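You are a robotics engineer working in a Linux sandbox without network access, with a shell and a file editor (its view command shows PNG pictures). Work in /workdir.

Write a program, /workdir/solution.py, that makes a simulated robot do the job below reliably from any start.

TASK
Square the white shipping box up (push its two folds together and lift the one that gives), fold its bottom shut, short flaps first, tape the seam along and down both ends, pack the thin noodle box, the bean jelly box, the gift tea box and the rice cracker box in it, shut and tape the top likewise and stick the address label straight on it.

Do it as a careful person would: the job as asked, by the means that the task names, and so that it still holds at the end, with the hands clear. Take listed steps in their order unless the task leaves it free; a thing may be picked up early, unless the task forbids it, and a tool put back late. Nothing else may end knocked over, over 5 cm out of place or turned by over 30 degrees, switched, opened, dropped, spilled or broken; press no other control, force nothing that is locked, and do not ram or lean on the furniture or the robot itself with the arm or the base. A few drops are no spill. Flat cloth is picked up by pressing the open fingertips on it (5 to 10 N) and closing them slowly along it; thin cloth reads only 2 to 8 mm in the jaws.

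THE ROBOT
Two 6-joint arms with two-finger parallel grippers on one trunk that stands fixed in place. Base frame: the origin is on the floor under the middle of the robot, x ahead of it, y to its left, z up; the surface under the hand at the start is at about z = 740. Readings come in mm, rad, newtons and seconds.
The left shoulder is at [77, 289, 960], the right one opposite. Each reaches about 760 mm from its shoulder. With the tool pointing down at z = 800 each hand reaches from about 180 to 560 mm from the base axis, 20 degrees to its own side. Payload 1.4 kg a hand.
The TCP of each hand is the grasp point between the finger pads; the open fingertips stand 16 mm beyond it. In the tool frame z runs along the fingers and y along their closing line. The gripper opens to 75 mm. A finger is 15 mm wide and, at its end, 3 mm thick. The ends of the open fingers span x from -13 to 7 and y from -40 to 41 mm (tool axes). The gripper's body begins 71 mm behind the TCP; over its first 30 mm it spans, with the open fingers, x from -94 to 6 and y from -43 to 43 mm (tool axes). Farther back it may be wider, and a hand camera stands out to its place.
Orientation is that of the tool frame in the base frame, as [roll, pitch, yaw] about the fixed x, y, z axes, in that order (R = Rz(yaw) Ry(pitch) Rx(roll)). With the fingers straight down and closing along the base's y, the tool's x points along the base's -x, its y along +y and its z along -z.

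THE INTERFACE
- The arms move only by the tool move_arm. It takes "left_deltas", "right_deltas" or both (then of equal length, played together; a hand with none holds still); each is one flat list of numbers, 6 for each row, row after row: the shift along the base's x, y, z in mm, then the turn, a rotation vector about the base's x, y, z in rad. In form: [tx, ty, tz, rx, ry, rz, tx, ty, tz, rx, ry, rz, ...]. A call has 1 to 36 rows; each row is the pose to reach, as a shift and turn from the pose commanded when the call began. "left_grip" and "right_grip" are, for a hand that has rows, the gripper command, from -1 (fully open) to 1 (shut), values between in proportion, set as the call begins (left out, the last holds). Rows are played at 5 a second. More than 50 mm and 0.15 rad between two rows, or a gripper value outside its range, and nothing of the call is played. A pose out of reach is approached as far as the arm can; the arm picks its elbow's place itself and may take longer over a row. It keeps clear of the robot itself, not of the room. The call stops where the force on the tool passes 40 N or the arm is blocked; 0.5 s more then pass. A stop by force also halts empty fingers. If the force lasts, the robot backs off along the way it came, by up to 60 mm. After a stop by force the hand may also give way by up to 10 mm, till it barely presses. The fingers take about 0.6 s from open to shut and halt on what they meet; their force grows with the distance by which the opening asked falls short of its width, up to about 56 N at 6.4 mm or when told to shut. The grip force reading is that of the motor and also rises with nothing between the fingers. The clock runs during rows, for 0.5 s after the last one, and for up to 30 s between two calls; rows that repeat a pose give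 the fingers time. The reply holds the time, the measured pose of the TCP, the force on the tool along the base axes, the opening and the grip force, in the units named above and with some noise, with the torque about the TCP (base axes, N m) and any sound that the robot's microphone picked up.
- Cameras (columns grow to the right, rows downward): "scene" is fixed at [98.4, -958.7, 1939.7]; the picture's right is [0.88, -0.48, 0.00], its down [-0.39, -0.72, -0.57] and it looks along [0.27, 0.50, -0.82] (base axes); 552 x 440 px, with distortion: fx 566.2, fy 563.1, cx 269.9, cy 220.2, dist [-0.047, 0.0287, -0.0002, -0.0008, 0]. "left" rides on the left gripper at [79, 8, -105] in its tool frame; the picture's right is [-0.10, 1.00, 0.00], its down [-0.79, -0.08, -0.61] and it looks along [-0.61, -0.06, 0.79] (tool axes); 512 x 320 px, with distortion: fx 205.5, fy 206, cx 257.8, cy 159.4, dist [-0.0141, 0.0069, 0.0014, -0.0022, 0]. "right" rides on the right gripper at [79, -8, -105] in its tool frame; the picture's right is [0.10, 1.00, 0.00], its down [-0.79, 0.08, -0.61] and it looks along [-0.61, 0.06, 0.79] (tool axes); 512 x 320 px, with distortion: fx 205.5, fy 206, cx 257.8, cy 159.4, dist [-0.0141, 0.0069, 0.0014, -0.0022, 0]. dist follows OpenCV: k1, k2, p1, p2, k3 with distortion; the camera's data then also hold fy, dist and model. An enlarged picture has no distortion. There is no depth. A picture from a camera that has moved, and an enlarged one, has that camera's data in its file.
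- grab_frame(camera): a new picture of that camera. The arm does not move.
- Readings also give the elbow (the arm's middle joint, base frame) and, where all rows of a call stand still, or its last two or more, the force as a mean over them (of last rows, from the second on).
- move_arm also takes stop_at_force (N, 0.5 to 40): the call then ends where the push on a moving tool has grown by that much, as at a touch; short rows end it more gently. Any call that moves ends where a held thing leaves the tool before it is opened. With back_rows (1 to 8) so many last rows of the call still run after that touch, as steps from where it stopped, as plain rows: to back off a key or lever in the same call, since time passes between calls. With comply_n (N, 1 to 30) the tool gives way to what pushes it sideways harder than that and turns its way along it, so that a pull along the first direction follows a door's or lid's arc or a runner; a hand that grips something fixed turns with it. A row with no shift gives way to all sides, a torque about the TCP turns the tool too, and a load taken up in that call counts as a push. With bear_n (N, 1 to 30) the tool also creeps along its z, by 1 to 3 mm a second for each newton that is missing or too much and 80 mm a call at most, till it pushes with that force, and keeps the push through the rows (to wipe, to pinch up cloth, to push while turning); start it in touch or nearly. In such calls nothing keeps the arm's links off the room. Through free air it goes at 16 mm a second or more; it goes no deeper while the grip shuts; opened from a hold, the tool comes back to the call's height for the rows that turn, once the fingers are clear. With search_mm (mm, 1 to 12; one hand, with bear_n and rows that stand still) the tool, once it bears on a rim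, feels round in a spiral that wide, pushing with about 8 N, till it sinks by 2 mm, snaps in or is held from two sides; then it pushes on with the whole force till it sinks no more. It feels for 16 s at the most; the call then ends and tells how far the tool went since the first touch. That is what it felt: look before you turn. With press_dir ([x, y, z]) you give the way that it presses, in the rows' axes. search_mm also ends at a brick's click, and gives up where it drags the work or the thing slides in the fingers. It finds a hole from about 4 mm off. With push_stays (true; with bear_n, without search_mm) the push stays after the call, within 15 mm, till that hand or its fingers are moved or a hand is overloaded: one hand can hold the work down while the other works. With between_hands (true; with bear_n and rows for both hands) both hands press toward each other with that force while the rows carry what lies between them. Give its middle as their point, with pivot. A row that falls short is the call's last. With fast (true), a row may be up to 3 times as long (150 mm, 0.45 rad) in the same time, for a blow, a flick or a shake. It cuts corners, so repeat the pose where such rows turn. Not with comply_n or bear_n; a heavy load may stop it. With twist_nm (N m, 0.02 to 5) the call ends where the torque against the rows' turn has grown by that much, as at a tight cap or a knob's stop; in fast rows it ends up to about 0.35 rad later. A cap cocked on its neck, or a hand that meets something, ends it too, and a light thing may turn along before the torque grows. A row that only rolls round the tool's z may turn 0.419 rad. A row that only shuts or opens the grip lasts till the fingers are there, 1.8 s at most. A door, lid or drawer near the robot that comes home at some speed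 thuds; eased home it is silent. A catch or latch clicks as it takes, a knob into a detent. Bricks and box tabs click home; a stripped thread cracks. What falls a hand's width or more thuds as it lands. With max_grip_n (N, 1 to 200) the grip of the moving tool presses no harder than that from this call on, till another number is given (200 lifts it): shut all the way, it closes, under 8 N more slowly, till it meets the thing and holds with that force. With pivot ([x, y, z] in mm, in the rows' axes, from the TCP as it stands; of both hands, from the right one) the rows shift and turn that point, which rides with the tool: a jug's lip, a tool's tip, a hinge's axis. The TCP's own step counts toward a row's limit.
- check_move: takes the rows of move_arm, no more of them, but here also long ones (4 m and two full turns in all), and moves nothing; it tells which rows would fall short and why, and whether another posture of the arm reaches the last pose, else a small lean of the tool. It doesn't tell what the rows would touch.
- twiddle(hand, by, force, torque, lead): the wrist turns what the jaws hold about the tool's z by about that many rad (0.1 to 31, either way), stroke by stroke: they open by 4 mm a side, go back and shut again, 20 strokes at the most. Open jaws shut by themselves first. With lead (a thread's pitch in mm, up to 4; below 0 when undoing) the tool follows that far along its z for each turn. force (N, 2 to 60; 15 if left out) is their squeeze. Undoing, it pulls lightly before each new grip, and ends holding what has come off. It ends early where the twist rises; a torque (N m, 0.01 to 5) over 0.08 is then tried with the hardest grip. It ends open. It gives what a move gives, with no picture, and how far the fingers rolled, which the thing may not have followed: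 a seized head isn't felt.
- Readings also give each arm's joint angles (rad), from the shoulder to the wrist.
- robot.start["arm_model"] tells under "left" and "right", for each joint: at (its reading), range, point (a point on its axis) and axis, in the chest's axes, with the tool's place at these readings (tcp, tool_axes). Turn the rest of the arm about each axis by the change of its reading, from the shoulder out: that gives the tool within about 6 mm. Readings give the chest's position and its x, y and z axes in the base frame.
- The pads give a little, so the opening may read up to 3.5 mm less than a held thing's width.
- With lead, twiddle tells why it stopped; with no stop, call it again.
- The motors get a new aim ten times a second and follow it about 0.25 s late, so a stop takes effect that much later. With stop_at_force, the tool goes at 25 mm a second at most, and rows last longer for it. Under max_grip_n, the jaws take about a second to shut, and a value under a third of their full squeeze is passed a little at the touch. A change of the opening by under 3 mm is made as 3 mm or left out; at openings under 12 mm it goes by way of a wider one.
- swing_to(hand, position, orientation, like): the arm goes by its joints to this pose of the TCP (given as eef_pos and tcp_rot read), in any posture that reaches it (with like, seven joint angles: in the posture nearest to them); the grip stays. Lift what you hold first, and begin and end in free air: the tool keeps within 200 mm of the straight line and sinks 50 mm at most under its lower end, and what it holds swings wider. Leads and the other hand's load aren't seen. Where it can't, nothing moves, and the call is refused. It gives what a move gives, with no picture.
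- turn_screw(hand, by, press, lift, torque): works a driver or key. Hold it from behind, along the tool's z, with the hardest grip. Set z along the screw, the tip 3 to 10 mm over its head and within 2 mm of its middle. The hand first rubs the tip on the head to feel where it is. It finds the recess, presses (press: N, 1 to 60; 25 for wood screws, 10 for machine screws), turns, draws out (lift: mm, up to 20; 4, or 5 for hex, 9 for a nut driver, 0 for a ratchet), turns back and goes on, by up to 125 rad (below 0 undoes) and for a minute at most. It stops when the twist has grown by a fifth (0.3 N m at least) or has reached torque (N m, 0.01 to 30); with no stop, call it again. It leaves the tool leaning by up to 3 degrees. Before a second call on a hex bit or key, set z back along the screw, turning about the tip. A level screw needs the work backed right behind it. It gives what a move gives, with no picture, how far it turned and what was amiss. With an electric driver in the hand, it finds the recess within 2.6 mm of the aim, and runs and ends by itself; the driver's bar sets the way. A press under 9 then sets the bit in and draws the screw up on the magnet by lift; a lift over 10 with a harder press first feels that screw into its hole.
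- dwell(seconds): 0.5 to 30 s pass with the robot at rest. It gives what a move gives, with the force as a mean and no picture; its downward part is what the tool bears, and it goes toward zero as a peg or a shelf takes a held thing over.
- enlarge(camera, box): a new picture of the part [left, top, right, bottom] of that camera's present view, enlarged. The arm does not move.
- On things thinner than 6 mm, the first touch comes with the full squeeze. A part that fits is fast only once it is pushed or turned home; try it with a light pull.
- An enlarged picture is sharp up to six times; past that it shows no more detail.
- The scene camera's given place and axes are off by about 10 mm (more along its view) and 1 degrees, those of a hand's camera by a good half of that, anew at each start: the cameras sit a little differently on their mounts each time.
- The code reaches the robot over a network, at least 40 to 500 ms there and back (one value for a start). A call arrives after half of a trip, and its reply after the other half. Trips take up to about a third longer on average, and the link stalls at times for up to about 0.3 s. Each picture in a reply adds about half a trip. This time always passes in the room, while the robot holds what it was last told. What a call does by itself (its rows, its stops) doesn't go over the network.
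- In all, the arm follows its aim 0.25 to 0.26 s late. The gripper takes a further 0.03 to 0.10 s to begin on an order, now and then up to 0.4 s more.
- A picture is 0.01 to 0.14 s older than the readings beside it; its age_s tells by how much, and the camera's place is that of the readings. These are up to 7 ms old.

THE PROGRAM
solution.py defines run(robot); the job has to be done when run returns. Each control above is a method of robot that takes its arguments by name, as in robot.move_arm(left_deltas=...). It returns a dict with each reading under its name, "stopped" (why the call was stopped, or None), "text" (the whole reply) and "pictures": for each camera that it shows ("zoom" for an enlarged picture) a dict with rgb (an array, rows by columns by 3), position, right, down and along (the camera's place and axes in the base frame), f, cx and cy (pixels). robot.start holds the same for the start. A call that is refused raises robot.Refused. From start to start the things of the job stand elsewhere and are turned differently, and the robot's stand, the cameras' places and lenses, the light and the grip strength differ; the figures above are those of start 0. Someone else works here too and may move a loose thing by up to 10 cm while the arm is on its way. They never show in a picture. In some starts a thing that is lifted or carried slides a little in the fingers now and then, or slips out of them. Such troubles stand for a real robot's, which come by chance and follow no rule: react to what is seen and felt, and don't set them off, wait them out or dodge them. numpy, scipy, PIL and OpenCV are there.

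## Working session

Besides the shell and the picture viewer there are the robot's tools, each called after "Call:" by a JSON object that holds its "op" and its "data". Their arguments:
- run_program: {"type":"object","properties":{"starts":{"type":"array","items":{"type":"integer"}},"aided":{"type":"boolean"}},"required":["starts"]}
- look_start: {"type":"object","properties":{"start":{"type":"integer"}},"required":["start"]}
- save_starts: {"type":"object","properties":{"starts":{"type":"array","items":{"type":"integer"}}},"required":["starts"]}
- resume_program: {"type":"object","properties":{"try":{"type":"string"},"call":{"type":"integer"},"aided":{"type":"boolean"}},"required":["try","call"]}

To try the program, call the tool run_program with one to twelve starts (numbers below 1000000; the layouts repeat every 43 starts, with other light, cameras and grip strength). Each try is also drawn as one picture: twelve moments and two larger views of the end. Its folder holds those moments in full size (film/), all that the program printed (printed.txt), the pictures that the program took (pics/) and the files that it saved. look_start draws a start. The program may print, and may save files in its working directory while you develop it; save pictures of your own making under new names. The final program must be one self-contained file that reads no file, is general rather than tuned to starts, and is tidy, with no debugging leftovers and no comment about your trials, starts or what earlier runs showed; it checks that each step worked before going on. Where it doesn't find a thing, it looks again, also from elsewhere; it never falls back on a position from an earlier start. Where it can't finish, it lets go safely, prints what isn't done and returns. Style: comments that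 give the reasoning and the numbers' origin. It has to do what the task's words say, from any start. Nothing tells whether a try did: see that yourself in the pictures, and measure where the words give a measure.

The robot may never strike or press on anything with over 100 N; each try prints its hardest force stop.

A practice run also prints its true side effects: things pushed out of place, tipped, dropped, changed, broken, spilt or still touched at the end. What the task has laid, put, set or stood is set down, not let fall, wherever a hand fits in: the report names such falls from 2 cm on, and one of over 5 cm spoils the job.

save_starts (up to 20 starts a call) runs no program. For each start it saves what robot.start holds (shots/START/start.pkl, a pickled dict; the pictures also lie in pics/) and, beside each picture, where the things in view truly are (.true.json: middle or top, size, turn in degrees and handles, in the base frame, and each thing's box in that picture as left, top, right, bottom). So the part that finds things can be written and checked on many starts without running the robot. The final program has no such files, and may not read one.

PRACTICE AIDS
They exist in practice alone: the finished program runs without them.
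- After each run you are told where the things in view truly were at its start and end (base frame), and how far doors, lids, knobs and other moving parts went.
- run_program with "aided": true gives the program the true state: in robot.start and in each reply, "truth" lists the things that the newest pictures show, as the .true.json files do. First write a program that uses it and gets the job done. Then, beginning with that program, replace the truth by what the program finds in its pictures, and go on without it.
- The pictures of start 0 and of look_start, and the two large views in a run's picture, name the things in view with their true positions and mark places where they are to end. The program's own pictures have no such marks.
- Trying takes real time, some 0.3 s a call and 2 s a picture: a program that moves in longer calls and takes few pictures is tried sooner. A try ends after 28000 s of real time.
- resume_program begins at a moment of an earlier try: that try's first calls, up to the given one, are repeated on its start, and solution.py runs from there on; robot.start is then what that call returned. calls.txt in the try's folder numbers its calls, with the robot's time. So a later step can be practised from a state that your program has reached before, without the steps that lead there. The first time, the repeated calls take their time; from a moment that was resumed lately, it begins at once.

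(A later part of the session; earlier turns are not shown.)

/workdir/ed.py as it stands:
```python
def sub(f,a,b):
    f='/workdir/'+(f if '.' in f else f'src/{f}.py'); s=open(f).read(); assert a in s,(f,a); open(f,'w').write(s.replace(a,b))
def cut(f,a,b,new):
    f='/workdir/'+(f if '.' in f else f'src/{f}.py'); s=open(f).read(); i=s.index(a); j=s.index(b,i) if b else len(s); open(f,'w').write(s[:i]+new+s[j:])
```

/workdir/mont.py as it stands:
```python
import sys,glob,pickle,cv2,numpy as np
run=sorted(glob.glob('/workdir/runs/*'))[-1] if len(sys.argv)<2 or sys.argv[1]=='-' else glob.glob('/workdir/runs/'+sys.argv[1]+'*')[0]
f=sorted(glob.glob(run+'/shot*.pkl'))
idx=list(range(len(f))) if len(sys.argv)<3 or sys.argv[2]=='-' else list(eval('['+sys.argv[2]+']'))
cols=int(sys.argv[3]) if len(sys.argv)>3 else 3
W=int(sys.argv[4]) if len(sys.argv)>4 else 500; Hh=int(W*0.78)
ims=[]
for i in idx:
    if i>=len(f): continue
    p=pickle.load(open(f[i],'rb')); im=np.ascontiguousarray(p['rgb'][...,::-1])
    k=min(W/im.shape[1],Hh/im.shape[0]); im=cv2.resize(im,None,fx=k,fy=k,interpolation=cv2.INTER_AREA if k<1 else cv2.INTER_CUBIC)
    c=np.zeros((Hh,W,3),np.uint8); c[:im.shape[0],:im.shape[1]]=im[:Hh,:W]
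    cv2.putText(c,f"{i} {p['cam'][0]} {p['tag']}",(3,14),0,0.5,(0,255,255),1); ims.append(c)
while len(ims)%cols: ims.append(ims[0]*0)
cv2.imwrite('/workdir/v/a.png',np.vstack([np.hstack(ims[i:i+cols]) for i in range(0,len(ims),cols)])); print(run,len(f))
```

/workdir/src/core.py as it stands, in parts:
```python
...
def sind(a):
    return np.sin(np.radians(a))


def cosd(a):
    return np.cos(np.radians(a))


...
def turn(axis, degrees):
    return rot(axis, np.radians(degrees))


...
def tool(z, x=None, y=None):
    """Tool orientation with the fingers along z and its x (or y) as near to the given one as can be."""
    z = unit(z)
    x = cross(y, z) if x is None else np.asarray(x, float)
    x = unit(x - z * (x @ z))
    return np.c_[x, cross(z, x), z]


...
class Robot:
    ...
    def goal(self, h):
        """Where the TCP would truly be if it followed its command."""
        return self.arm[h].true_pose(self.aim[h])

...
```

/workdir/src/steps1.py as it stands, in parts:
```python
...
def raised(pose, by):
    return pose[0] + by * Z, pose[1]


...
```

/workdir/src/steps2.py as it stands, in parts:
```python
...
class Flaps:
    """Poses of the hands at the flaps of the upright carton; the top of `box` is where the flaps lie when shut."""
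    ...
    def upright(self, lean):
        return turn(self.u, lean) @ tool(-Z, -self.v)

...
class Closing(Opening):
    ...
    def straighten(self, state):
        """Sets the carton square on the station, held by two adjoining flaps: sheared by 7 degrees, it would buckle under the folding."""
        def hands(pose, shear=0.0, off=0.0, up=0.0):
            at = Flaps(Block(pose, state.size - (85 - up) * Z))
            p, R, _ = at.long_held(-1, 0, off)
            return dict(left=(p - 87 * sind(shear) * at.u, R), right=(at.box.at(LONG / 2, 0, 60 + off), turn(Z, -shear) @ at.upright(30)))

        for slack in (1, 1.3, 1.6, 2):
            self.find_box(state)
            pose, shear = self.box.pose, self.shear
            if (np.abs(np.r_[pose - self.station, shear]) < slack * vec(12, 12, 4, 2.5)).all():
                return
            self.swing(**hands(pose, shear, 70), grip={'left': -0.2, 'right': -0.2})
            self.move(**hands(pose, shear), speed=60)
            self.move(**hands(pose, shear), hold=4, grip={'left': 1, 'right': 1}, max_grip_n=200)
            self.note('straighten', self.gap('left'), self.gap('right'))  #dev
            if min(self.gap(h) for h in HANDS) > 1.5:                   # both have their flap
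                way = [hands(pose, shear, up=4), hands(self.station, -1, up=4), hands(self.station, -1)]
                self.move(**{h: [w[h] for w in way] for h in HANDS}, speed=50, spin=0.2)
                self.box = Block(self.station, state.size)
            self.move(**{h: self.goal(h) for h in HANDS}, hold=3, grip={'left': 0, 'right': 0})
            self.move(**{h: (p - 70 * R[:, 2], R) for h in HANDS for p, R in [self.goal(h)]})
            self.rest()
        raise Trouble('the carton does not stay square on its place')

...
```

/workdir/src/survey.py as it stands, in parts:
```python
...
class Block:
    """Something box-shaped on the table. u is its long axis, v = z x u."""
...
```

Call:
{"op": "resume_program", "data": {"try": "067_start9", "call": 126, "aided": true}}

```text
start 9: the program ran to its end; ended at 328 s after 39 calls; force stops 0; side effects: gift carton front bottom is still touched; picture: runs/068_start9/film.png
truly, at the start (base frame, mm): thin noodle box middle [551.0, 170.0, 754.0], turned -151.0 degrees; white shipping box inside top [370.0, -297.0, 828.0], turned -59.0 degrees; bean jelly box middle [376.0, -35.0, 755.0], turned -1.0 degrees; gift tea box middle [414.0, 69.0, 760.0], turned -98.0 degrees; rice cracker box middle [425.0, 187.0, 760.0], turned 93.0 degrees; address label middle [575.0, 29.0, 815.0], turned -121.0 degrees; white shipping box left bottom flap middle [313.0, -291.0, 749.0], turned to 0.0 degrees (shut 90.0, open 0.0); white shipping box left wall middle [391.0, -244.0, 749.0], turned to 2.0 degrees (shut 90.0, open 0.0); white shipping box front bottom flap middle [328.0, -323.0, 742.0], turned to 0.0 degrees (shut 90.0, open 0.0); white shipping box left top flap middle [468.0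, -198.0, 749.0], turned to 0.0 degrees (shut 90.0, open 0.0); white shipping box front top flap middle [489.0, -226.0, 742.0], turned to 0.0 degrees (shut 90.0, open 0.0); white shipping box back bottom flap middle [415.0, -469.0, 752.0], turned to 0.0 degrees (shut 90.0, open 0.0); white shipping box back wall middle [496.0, -420.0, 752.0], turned to 178.0 degrees (shut 90.0, open 0.0); white shipping box right bottom flap middle [437.0, -497.0, 745.0], turned to -0.0 degrees (shut 90.0, open 0.0); white shipping box back top flap middle [576.0, -372.0, 752.0], turned to 0.0 degrees (shut 90.0, open 0.0); label feeder middle [597.0, 16.0, 777.0], turned -121.0 degrees
truly, at the end (base frame, mm): white shipping box middle [365.0, 250.0, 955.0], turned -55.0 degrees; thin noodle box middle [551.0, 170.0, 754.0], turned -151.0 degrees; white shipping box inside top [446.0, 294.0, 988.0], turned -55.0 degrees; bean jelly box middle [383.0, 23.0, 755.0], turned -4.0 degrees; gift tea box middle [400.0, 97.0, 760.0], turned -82.0 degrees; rice cracker box middle [423.0, 198.0, 760.0], turned 89.0 degrees; address label middle [575.0, 29.0, 815.0], turned -121.0 degrees; white shipping box left bottom flap middle [373.0, 266.0, 1050.0], turned to 1.5 degrees (shut 90.0, open 0.0); white shipping box front bottom flap middle [386.0, 232.0, 1045.0], turned to -5.4 degrees (shut 90.0, open 0.0); white shipping box left wall middle [351.0, 282.0, 964.0], turned to 2.0 degrees (shut 90.0, open 0.0); white shipping box left top flap middle [328.0, 296.0, 878.0], turned to 1.2 degrees (shut 90.0, open 0.0); white shipping box front top flap middle [340.0, 265.0, 866.0], turned to -1.0 degrees (shut 90.0, open 0.0); white shipping box back bottom flap middle [489.0, 106.0, 996.0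], turned to 0.3 degrees (shut 90.0, open 0.0); blue tape gun middle [295.0, -719.0, 769.0], turned 3.0 degrees; white shipping box back wall middle [465.0, 121.0, 906.0], turned to 178.0 degrees (shut 90.0, open 0.0); white shipping box right bottom flap middle [502.0, 75.0, 983.0], turned to 0.0 degrees (shut 90.0, open 0.0)
truly, parts that move: white shipping box left bottom flap turns from 90 (shut) to 0 (open) degrees: 0 at the start, 0 to 13.4 on the way, 1.5 at the end; white shipping box left wall turns from 90 (shut) to 0 (open) degrees: 2 at the start, 2 to 135 on the way, 2 at the end; white shipping box front bottom flap turns from 90 (shut) to 0 (open) degrees: 0 at the start, -5.4 to 0 on the way, -5.4 at the end; white shipping box left top flap turns from 90 (shut) to 0 (open) degrees: 0 at the start, 0 to 4.6 on the way, 1.2 at the end; white shipping box front top flap turns from 90 (shut) to 0 (open) degrees: 0 at the start, -1 to 5.6 on the way, -1 at the end; white shipping box back bottom flap turns from 90 (shut) to 0 (open) degrees: 0 at the start, 0 to 0.4 on the way, 0.3 at the end; white shipping box back wall turns from 90 (shut) to 0 (open) degrees: 178 at the start, 45 to 178 on the way, 178 at the end; white shipping box right bottom flap turns from 90 (shut) to 0 (open) degrees: -0 at the start, -0 to 3.4 on the way, 0 at the end
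```

```bash
cd /workdir && cat > r.sh <<'E'
#!/bin/bash
# r.sh [run] [idx] [cols] [w]
cd /workdir; R=$(ls -d runs/${1:-}* | tail -1); [ "$1" = "-" ] && R=$(ls -d runs/* | tail -1)
sed -e 's/np.int64//g; s/array//g; s/  */ /g; s/[a-z]*T=-*[012] //g; s/backW=[0-9]* //; s/leftW=[0-9]* //; s/fold_short_flaps/fsf/' $R/log.txt | sed -n "/${F:-.}/,\$p" | grep -v "${X:-^$}" | cut -c1-${C:-190} | head -${N:-60}; python3 mont.py $(basename $R) ${2:--} ${3:-4} ${4:-400}
E
N=24 ./r.sh 068 "*range(0,12)"
```

```text
from /workdir/runs/067_start9/s3.ck
== 4 folding the bottom shut
[126 257s] box
 ang backB=0 frontB=0 leftB=0 rightB=-0 rightW=82 ('box', [382.0, -260.0, 876.0], -87.0, 90)
[129 257s] find the carton (([ 467.6, -267. , -86.5, 8.8]), 290, 416, 99)
[132 267s] straighten 0.0 2.8
[135 274s] box
 ang backB=0 frontB=-1 leftB=2 rightB=2 rightW=76 ('box', [375.0, -287.0, 876.0], -78.0, 90)
[138 274s] find the carton (([ 460.4, -290.6, -78.4, 14.2]), 282, 419, 104)
[141 283s] straighten 0.0 2.8
[144 290s] box
 ang backB=0 frontB=-1 leftB=2 rightB=2 rightW=73 ('box', [373.0, -312.0, 876.0], -73.0, 90)
[147 290s] find the carton (([ 458.5, -310.8, -73. , 16.3]), 212, 422, 38)
[150 300s] straighten 0.0 2.8
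[153 307s] box
 ang backB=0 frontB=-1 leftB=3 rightB=2 rightW=75 ('box', [371.0, -336.0, 876.0], -70.0, 90)
[156 307s] find the carton (([ 456.4, -329.2, -70.5, 14.6]), 210, 422, 35)
[159 317s] straighten 2.5 2.8
FAILED folding the bottom shut Trouble('the carton does not stay square on its place') <lambda>:227 shut:130 straighten:72
[163 327s] end
 ang backB=0 frontB=-5 leftB=2 rightB=0 ('box', [365.0, 250.0, 955.0], -55.0, 96)
/workdir/runs/068_start9 14
```

View /workdir/v/a.png

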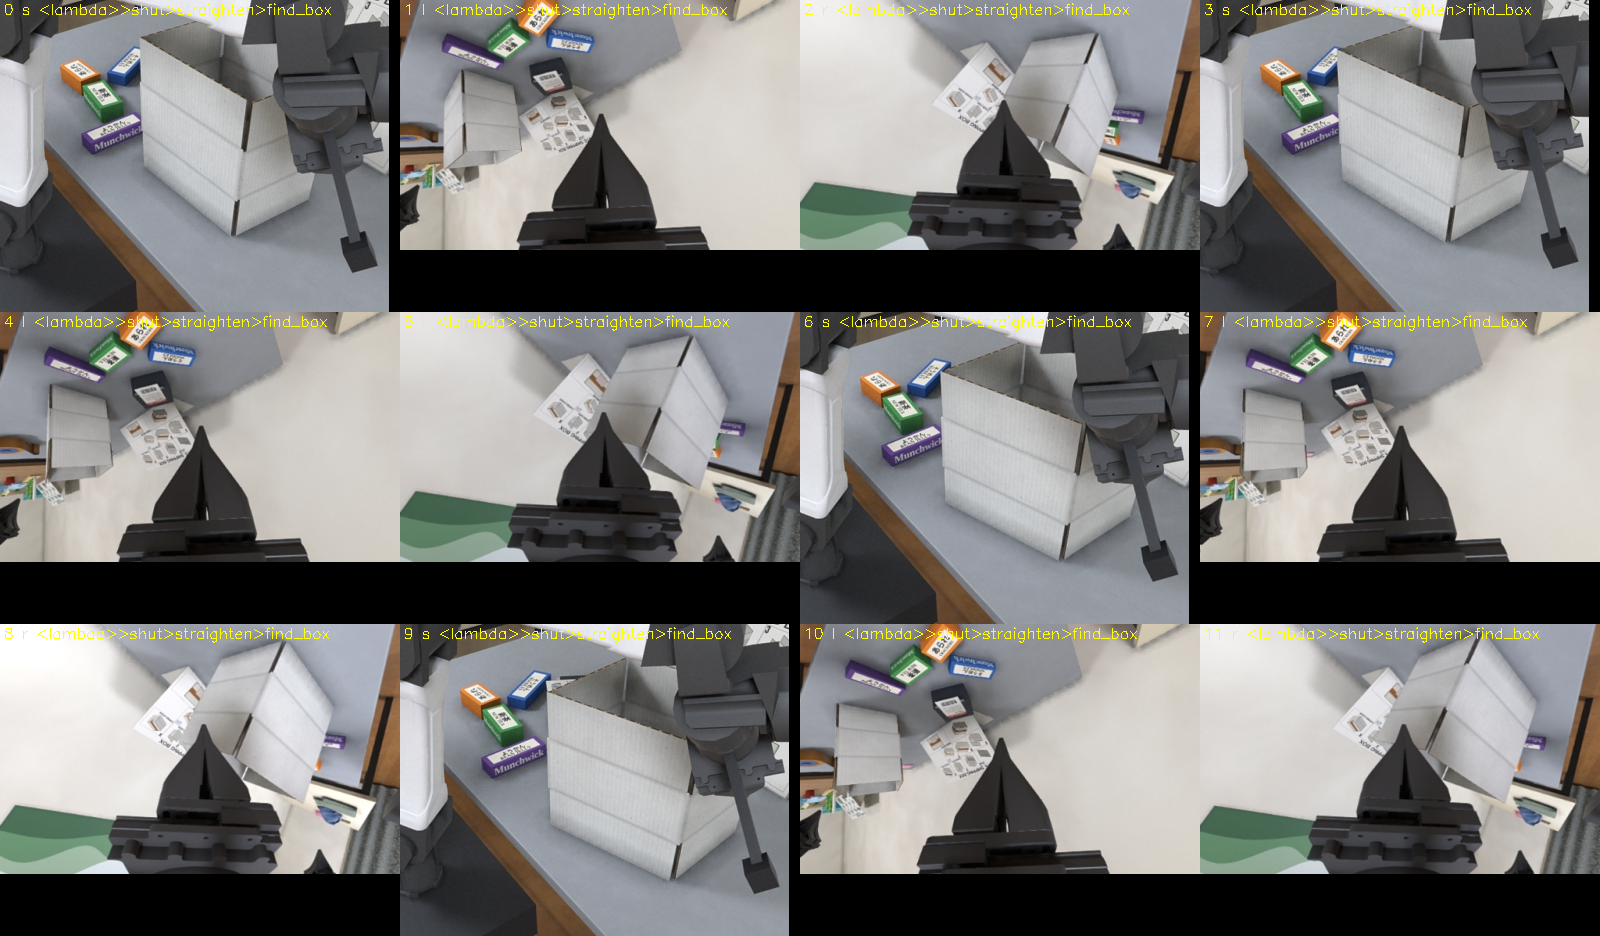

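```bash
cd /workdir && python3 - <<'E'
from ed import *
cut('steps2','''            at = Flaps(Block(pose, state.size - (85''','''        for slack in''','''            box = Block(pose, state.size + up * Z)
            at = Flaps(box)
            return dict(left=(box.at(-65 - 87 * sind(shear), -87 * cosd(shear), off - 16), tool(sind(52) * box.u - cosd(52) * Z, -Z)),
                        right=(box.at(LONG / 2, 0, off - 22), turn(Z, -shear) @ at.upright(30)))

''')
sub('steps2',"hands(pose, shear, 70), grip","hands(pose, shear, 60), grip")
sub('steps2',"{h: (p - 70 * R[:, 2], R) for h in HANDS for p, R in [self.goal(h)]}","{h: raised(self.goal(h), 60) for h in HANDS}")
E
python3 dry2.py 0 7 14 2>&1 | cut -c1-500
```

```text
0 ok 1023 [ 400. -255.  -90.] [ 270.4 -714.5    0. ] 2hn pn pj pt hc pc   (6s)
7 folding the bottom shut: the left hand cannot reach [ 375. -215. 1058.] (-0.03, [0.93, 0.93, 0.36, 0.99, 1.12, -0.38]) <lambda>:227 shut:131 straighten:62 105 [ 400. -275.  -90.] [ 303.5 -730.2    3. ] 2  (2s)
14 folding the bottom shut: the left hand cannot reach [ 390. -205. 1058.] (-0.04, [0.89, 0.93, 0.36, 1.0, 1.09, -0.41]) <lambda>:227 shut:131 straighten:62 103 [ 415. -265.  -90.] [ 332.2 -730.4    6. ] 2  (1s)
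```

```bash
cd /workdir && ls && wc -l src/*.py && cat solution.py
```

```text
__pycache__
cal0.pkl
cal1.pkl
cal7.pkl
calib.py
calib2.py
calib3.py
col.py
core_old.py
core_v1.py
d.sh
design.py
design2.py
dev.py
dev2.py
dry.py
dry2.py
dv.py
ed.py
edge.py
gr2.py
gun.py
gunreach.py
job.py
job2.py
kin.py
label_try.py
layouts.py
lg.sh
mkcal.py
mont.py
off.py
ofl.py
pack.py
pics
r.sh
reach.py
rect.py
runs
shots
shut.py
solution.py
src
st.py
start0
surv.py
t1.py
t2.py
t3.py
t4.py
t5.py
t6.py
top.py
v
  371 src/core.py
  338 src/steps1.py
  235 src/steps2.py
  230 src/steps3.py
  151 src/survey.py
  351 src/vision.py
 1676 total
import sys; sys.path.insert(0,'/workdir')
from dev2 import *
def run(robot): auto(robot,4,('fold_short_flaps','press_flaps','bend_long_flap'))
```

```bash
cd /workdir && cat src/core.py
```

```text
import numpy as np
import cv2
from scipy.ndimage import gaussian_filter, map_coordinates
from scipy.optimize import least_squares
from scipy.spatial.transform import Rotation

HANDS = ('left', 'right')
X, Y, Z = np.eye(3)
TABLE = 740.0
TIP = 16.0                      # the fingertips stand this far beyond the TCP


class Trouble(Exception):
    """A step did not work and cannot be mended."""


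def vec(*a):
    return np.array(a, float)


def unit(v):
    v = np.asarray(v, float)
    return v / np.linalg.norm(v)


def cross(a, b):
    return np.array([a[1] * b[2] - a[2] * b[1], a[2] * b[0] - a[0] * b[2], a[0] * b[1] - a[1] * b[0]])


def sind(a):
    return np.sin(np.radians(a))


def cosd(a):
    return np.cos(np.radians(a))


def wrap(a, period=360.0):
    return (a + period / 2) % period - period / 2


def heading(v):
    return float(np.degrees(np.arctan2(v[1], v[0])))


def rot(axis, angle):
    """Rotation matrix about a unit axis, angle in rad."""
    x, y, z = axis
    c, s = np.cos(angle), np.sin(angle)
    k = 1 - c
    return np.array([[c + x * x * k, x * y * k - z * s, x * z * k + y * s],
                     [y * x * k + z * s, c + y * y * k, y * z * k - x * s],
                     [z * x * k - y * s, z * y * k + x * s, c + z * z * k]])


def turn(axis, degrees):
    return rot(axis, np.radians(degrees))


def expm(v):
    n = np.linalg.norm(v)
    return np.eye(3) if n < 1e-12 else rot(np.asarray(v) / n, n)


def logm(R):
    v = vec(R[2, 1] - R[1, 2], R[0, 2] - R[2, 0], R[1, 0] - R[0, 1]) / 2
    s, c = np.linalg.norm(v), (np.trace(R) - 1) / 2
    if c < -0.9:
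        return Rotation.from_matrix(R).as_rotvec()
    return v if s < 1e-9 else v * np.arctan2(s, c) / s


def tool(z, x=None, y=None):
    """Tool orientation with the fingers along z and its x (or y) as near to the given one as can be."""
    z = unit(z)
    x = cross(y, z) if x is None else np.asarray(x, float)
    x = unit(x - z * (x @ z))
    return np.c_[x, cross(z, x), z]


def by_tip(p, R):
    """TCP pose that puts the fingertips at p."""
    return np.asarray(p, float) - TIP * R[:, 2], R


def between(a, b, s):
    return a[0] + (b[0] - a[0]) * s, expm(s * logm(b[1] @ a[1].T)) @ a[1]


def beads(a, b, radius, step=12):
    """Balls (x, y, z, radius) in a row from a to b."""
    n = max(1, int(np.linalg.norm(np.subtract(b, a)) / step))
    return [(*p, radius) for p in np.linspace(a, b, n + 1)]


# ---------------------------------------------------------------- the arms

# The hand as balls in tool axes, measured in pictures of it: one finger with its pad at y = 0, and the rest.
FINGER = np.array([ball for z, back, thick in ((14, -5, 3), (5, -13, 6), (-8, -22, 11), (-22, -33, 15), (-36, -50, 20),
                                               (-50, -93, 25), (-62, -93, 25))
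                   for y in {1.5, thick - 1.5} for ball in beads((back, y, z), (4, y, z), 1.5)])
PALM = np.array([ball for y in (-33, -11, 11, 33) for ball in beads((-88, y, -76), (-2, y, -76), 9)])
MOTOR = np.array(beads((-44, 0, -105), (-44, 0, -172), 29))
STALK = np.array(beads((-10, 0, -120), (75, 0, -120), 5) + [(84, 0, -120, 17)])
WRIST = vec(-44, 0, -166)                               # where the last two joints' axes meet


def hand_parts(pose, gap):
    finger = FINGER + [0, gap / 2, 0, 0]
    return [np.c_[pose[0] + part[:, :3] @ pose[1].T, part[:, 3]] for part in (finger, finger * [1, -1, 1, 1], PALM, MOTOR, STALK)]


class Arm:
    """Kinematics of one arm: as the motors read it, and as it truly stands."""
    JOINTS = [0, 1, 3, 4, 5, 6]                         # the third reading is a fixed dummy
    MASS = (1.24, 0.85, 0.46, 0.35, 0.7)                # kg, upper arm to gripper: rough, they only scale the sag
    SAG = np.radians([0, 0.045, 0.03, 0.42, 0.7, 0])    # rad per N m of gravity, measured with the hand cameras

    STIFF = vec(80, 80, 80, 12, 12, 12)                 # N m per rad by which a joint lags its command

    def __init__(self, model, chest):
        self.at = np.array(model['at'])[self.JOINTS]
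        self.range = np.array(model['range'])[self.JOINTS]
        self.range[2, 0] = 0.36                         # the elbow, 1 mm short of the full stretch
        self.point = np.array(model['point'])[self.JOINTS] + chest
        self.axis = np.array([unit(a) for a in np.array(model['axis'])[self.JOINTS]])
        self.tcp = np.array(model['tcp']) + chest
        self.axes = Rotation.from_matrix(np.array(model['tool_axes']).T).as_matrix()
        self.base = self.point[0]
        # Joint zeros (6, rad), tilt (2, rad) and shift (3, mm) of the foot, shift (3, mm) and turn (3, rad) of the camera.
        self.error = np.zeros(17)
        self.load = (0.0, np.zeros(3))                  # weight (N) and centre (tool axes) of what the hand holds
        self.works_at = TIP * Z                         # the point (tool axes) with which the hand pushes

    def chain(self, q):
        """TCP, tool axes, and each joint's point and axis for these joint angles."""
        R, t, points, axes = np.eye(3), np.zeros(3), [], []
        for p, a, d in zip(self.point, self.axis, q - self.at):
            points.append(R @ p + t)
            axes.append(R @ a)
            step = rot(a, d)
            t = t + R @ (p - step @ p)
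            R = R @ step
        return R @ self.tcp + t, R @ self.axes, np.array(points), np.array(axes)

    def sag(self, q):
        p, R, points, axes = self.chain(q)
        centres = np.vstack([(points[1:5] + points[2:6]) / 2, p + R @ vec(-40, 0, -100)])
        out = np.zeros(6)
        for i in range(1, 5):
            moment = (centres[i - 1:] - points[i]).T @ self.MASS[i - 1:]
            moment += (p + R @ self.load[1] - points[i]) * self.load[0] / 9.81
            out[i] = self.SAG[i] * (axes[i] @ cross(moment, -Z)) * 9.81e-3
        return out

    def command(self, q, push):
        """The pose to command so that the soft joints stand at q while they bear the load and push with this force."""
        p, R, points, axes = self.chain(q)
        torque = (np.cross(axes, p + R @ self.works_at - points) @ push
                  + np.cross(axes, p + R @ self.load[1] - points) @ Z * self.load[0]) / 1000
        return self.chain(np.clip(q + torque / self.STIFF, self.range[:, 0] + 0.004, self.range[:, 1] - 0.004))[:2]

    def foot(self, error):
        R = expm(vec(error[6], error[7], 0))
        return self.base - R @ self.base + error[8:11], R

    def true_pose(self, q, error=None, sag=None):
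        error = self.error if error is None else error
        p, R = self.chain(q + error[:6] + (self.sag(q) if sag is None else sag))[:2]
        t, F = self.foot(error)
        return F @ p + t, F @ R

    def parts(self, q, gap):
        """The hand's parts, the wrist, the forearm and the upper arm as they truly stand, each as balls."""
        p, R, points, axes = self.chain(q + self.error[:6] + self.sag(q))
        wrist = p + R @ WRIST
        out = axes[4] * np.sign(axes[4] @ (points[4] - wrist))
        links = [beads(wrist + 25 * out, wrist + 52 * out, 32) + beads(wrist + 45 * out, points[3], 35),
                 beads(points[3], points[2], 38, 25), beads(points[2], points[1], 42, 25)]
        t, F = self.foot(self.error)
        return [np.c_[part[:, :3] @ F.T + t, part[:, 3]] for part in hand_parts((p, R), gap) + [np.array(k) for k in links]]

    def off_plate(self, q, gap):
        """How far the hand and the forearm stay from the plate that carries the arms."""
        x, y, z, radius = np.vstack(self.parts(q, gap)[:7]).T
        return (np.maximum.reduce([x - 170, np.abs(y) - 440, z - 890]) - radius).min()

    def solve(self, pose, q, steps=40):
        """Joint angles for a pose as the motors would read it, and by how much they miss it (mm)."""
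        q = np.array(q, float)
        for _ in range(steps):
            p, R, points, axes = self.chain(q)
            miss = np.r_[pose[0] - p, 200 * logm(pose[1] @ R.T)]        # a rad counts as 200 mm, the hand's length
            if miss @ miss < 0.01:
                break
            J = np.vstack([np.cross(axes, p - points).T, 200 * axes.T])
            step = np.linalg.solve(J.T @ J + 30 * np.eye(6), J.T @ miss)
            if q[2] + step[2] < self.range[2, 0]:                       # stretched out: the other joints do their best
                J[:, 2] = 0
                step = np.linalg.solve(J.T @ J + 30 * np.eye(6), J.T @ miss)
                step[2] = self.range[2, 0] - q[2]
            step *= min(1.0, 0.5 / np.abs(step).max())
            new = np.clip(q + step, self.range[:, 0] - 0.3, self.range[:, 1] + 0.3)
            if np.abs(new - q).max() < 1e-4:
                break
            q = new
        return q, float(np.linalg.norm(miss))

    def readings_for(self, pose, q):
        """Joint readings at which the tool truly has this pose, and the room left (rad; below 0: out of reach)."""
        t, F = self.foot(self.error)
        true, miss = self.solve((F.T @ (pose[0] - t), F.T @ pose[1]), q + self.error[:6])
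        q = true - self.error[:6] - self.sag(true)
        room = min((q - self.range[:, 0]).min(), (self.range[:, 1] - q).min())
        return q, room if miss < 1 else min(room, -miss / 200)

    def posture(self, pose):
        """As readings_for, starting from an elbow-up posture that faces the pose."""
        wrist = pose[0] + pose[1] @ WRIST
        swing = np.radians(heading(wrist - self.base)) * self.axis[0, 2]
        return self.readings_for(pose, vec(swing, 0.5, 1.3, 0.7, 1.57, 0))


class Robot:
    """Moves the hands in true coordinates, and keeps track of what they were told."""

    def __init__(self, robot):
        self.robot = robot
        self.now = dict(robot.start)
        self.arm = {h: Arm(robot.start['arm_model'][h], np.array(robot.start['chest position'])) for h in HANDS}
        self.aim = {h: self.joints(h) for h in HANDS}            # commanded joint angles
        self.told = {h: self.read_pose(h) for h in HANDS}        # commanded pose, in the motors' terms
        self.push = {h: np.zeros(3) for h in HANDS}              # commanded push

    def call(self, name, **args):
        reply = getattr(self.robot, name)(**args)
        self.now.update(reply)
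        return reply

    def joints(self, h):
        return np.array(self.now[h + '_joint angles'])[Arm.JOINTS]

    def read_pose(self, h):
        return np.array(self.now[h + '_eef_pos']), Rotation.from_euler('xyz', self.now[h + '_tcp_rot']).as_matrix()

    def pose(self, h):
        """Where the TCP truly is."""
        return self.arm[h].true_pose(self.joints(h))

    def goal(self, h):
        """Where the TCP would truly be if it followed its command."""
        return self.arm[h].true_pose(self.aim[h])

    def tip(self, h):
        p, R = self.pose(h)
        return p + TIP * R[:, 2]

    def gap(self, h):
        return self.now[h + '_finger_gap']

    def force(self, h):
        return np.array(self.now[h + '_ft_force'])

    def play(self, tracks, grip=None, **options):
        """Plays rows of (joint readings, push)."""
        poses = {h: [self.told[h]] for h in tracks}
        for k in range(max(len(t) for t in tracks.values())):
            step = {h: (poses[h][-1], self.arm[h].command(*t[min(k, len(t) - 1)])) for h, t in tracks.items()}
            parts = 1 + int(max(max(np.linalg.norm(a[0] - b[0]) / 48, np.linalg.norm(logm(a[1] @ b[1].T)) / 0.145)
                                for a, b in step.values()))         # a row may be 50 mm and 0.15 rad long
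            for h, (a, b) in step.items():
                poses[h] += [between(a, b, (i + 1) / parts) for i in range(parts)]
        for first in range(1, len(next(iter(poses.values()))), 36):
            args = dict(options)
            for h in poses:
                p0, R0 = self.told[h]
                rows = poses[h][first:first + 36]
                args[h + '_deltas'] = [float(x) for p, R in rows for x in np.r_[p - p0, logm(R @ R0.T)]]
                self.told[h] = rows[-1]
                if grip and h in grip and first == 1:
                    args[h + '_grip'] = float(grip[h])
            reply = self.call('move_arm', **args)
            short = [line for line in reply['text'].split('\n') if 'out of reach' in line]
            if reply['stopped'] or short:
                for h in poses:
                    self.aim[h], self.push[h], self.told[h] = self.joints(h), np.zeros(3), self.read_pose(h)
                raise Trouble(reply['stopped'] or short[0])
        for h, t in tracks.items():
            self.aim[h], self.push[h] = t[-1]

    def reach(self, h, pose, q):
        q, room = self.arm[h].readings_for(pose, q)
        if room < -0.06:
            raise Trouble(f'the {h} hand cannot reach {np.round(pose[0])} ({room:.2f}, {np.round(q, 2).tolist()})')
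        return np.clip(q, self.arm[h].range[:, 0] + 0.004, self.arm[h].range[:, 1] - 0.004)

    def room(self, h, poses, gap=0.0):
        """The least room (rad) that the joints have along these poses; 50 mm to the robot's plate count as a rad."""
        arm, q, least = self.arm[h], None, 1.0
        for pose in poses:
            q, room = arm.posture(pose) if q is None else arm.readings_for(pose, q)
            least = min(least, room, arm.off_plate(q, gap) / 50)
            if least < -0.3:
                break
        return least

    def choose(self, h, way, options, enough=0.15):
        """The first of the options for which the poses way(*option) are well in reach, else the one nearest to it."""
        best = None
        for option in options:
            room = self.room(h, way(*option))
            if room >= enough:
                return option
            if best is None or room > best[0]:
                best = room, option
        return best[1]

    def move(self, left=None, right=None, speed=150, spin=0.6, hold=0, grip=None, **options):
        """Straight lines through poses (place, axes and, if given, a push in N), both hands in step.

        speed is in mm/s and spin in rad/s; a push changes by 12 N a second at most."""
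        ways = {h: w if isinstance(w, list) else [w] for h, w in zip(HANDS, (left, right)) if w is not None}
        legs = max(len(w) for w in ways.values())
        for h, w in ways.items():
            w = [(*pose, np.zeros(3))[:3] for pose in w]
            ways[h] = [(*self.goal(h), self.push[h])] + w + [w[-1]] * (legs - len(w))
        tracks = {h: [(self.aim[h], self.push[h])] for h in ways}
        for k in range(legs):
            time = max(max(np.linalg.norm(w[k + 1][0] - w[k][0]) / speed + np.linalg.norm(w[k + 1][2] - w[k][2]) / 12,
                           np.linalg.norm(logm(w[k + 1][1] @ w[k][1].T)) / spin) for w in ways.values())
            n = max(1, int(np.ceil(time * 5 - 0.05)))               # five rows a second
            for h, w in ways.items():
                for s in np.arange(1, n + 1) / n:
                    q = self.reach(h, between(w[k], w[k + 1], s), tracks[h][-1][0])
                    tracks[h].append((q, w[k][2] + (w[k + 1][2] - w[k][2]) * s))
        self.play({h: t[1:] + t[-1:] * hold for h, t in tracks.items()}, grip, **options)

    def swing(self, left=None, right=None, speed=220, spin=0.7, hold=0, grip=None):
        """Goes to a pose, or to joint angles, by the joints, which gets round the wrist's limits."""
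        tracks = {}
        for h, pose in zip(HANDS, (left, right)):
            if pose is None:
                continue
            arm, start, n = self.arm[h], self.aim[h], 4
            end, room = arm.posture(pose) if isinstance(pose, tuple) else (pose, 0)
            if room < 0:
                raise Trouble(f'the {h} hand cannot reach {np.round(pose[0])} ({room:.2f}, {np.round(end, 2).tolist()})')
            while True:
                rows = [arm.chain(start + (end - start) * i / n)[:2] for i in range(n + 1)]
                load = 5 * max(max(np.linalg.norm(a[0] - b[0]) / speed, np.linalg.norm(logm(a[1] @ b[1].T)) / spin)
                               for a, b in zip(rows, rows[1:]))
                if load <= 1:
                    break
                n = int(n * load) + 1
            tracks[h] = [(start + (end - start) * min(1, (i + 1) / n), np.zeros(3)) for i in range(n + hold)]
        self.play(tracks, grip)

    def settle(self, left=None, right=None, within=1.2, tries=3):
        """In free air: makes up for the joints' friction, which leaves the tool some mm short of its command."""
        want = {h: self.reach(h, p, self.aim[h]) for h, p in zip(HANDS, (left, right)) if p is not None}
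        for _ in range(tries):
            miss = {h: np.linalg.norm(self.arm[h].true_pose(q)[0] - self.pose(h)[0]) for h, q in want.items()}
            if max(miss.values()) > 22:                             # far more than friction and a load explain
                raise Trouble('something is in the way of a hand')
            tracks = {h: [(self.aim[h] + np.clip(q - self.joints(h), -0.03, 0.03), np.zeros(3))] for h, q in want.items() if miss[h] > within}
            if not tracks:
                break
            self.play(tracks)

    def grip(self, h, value, rows=4, **options):
        self.play({h: [(self.aim[h], self.push[h])] * rows}, {h: value}, **options)
```

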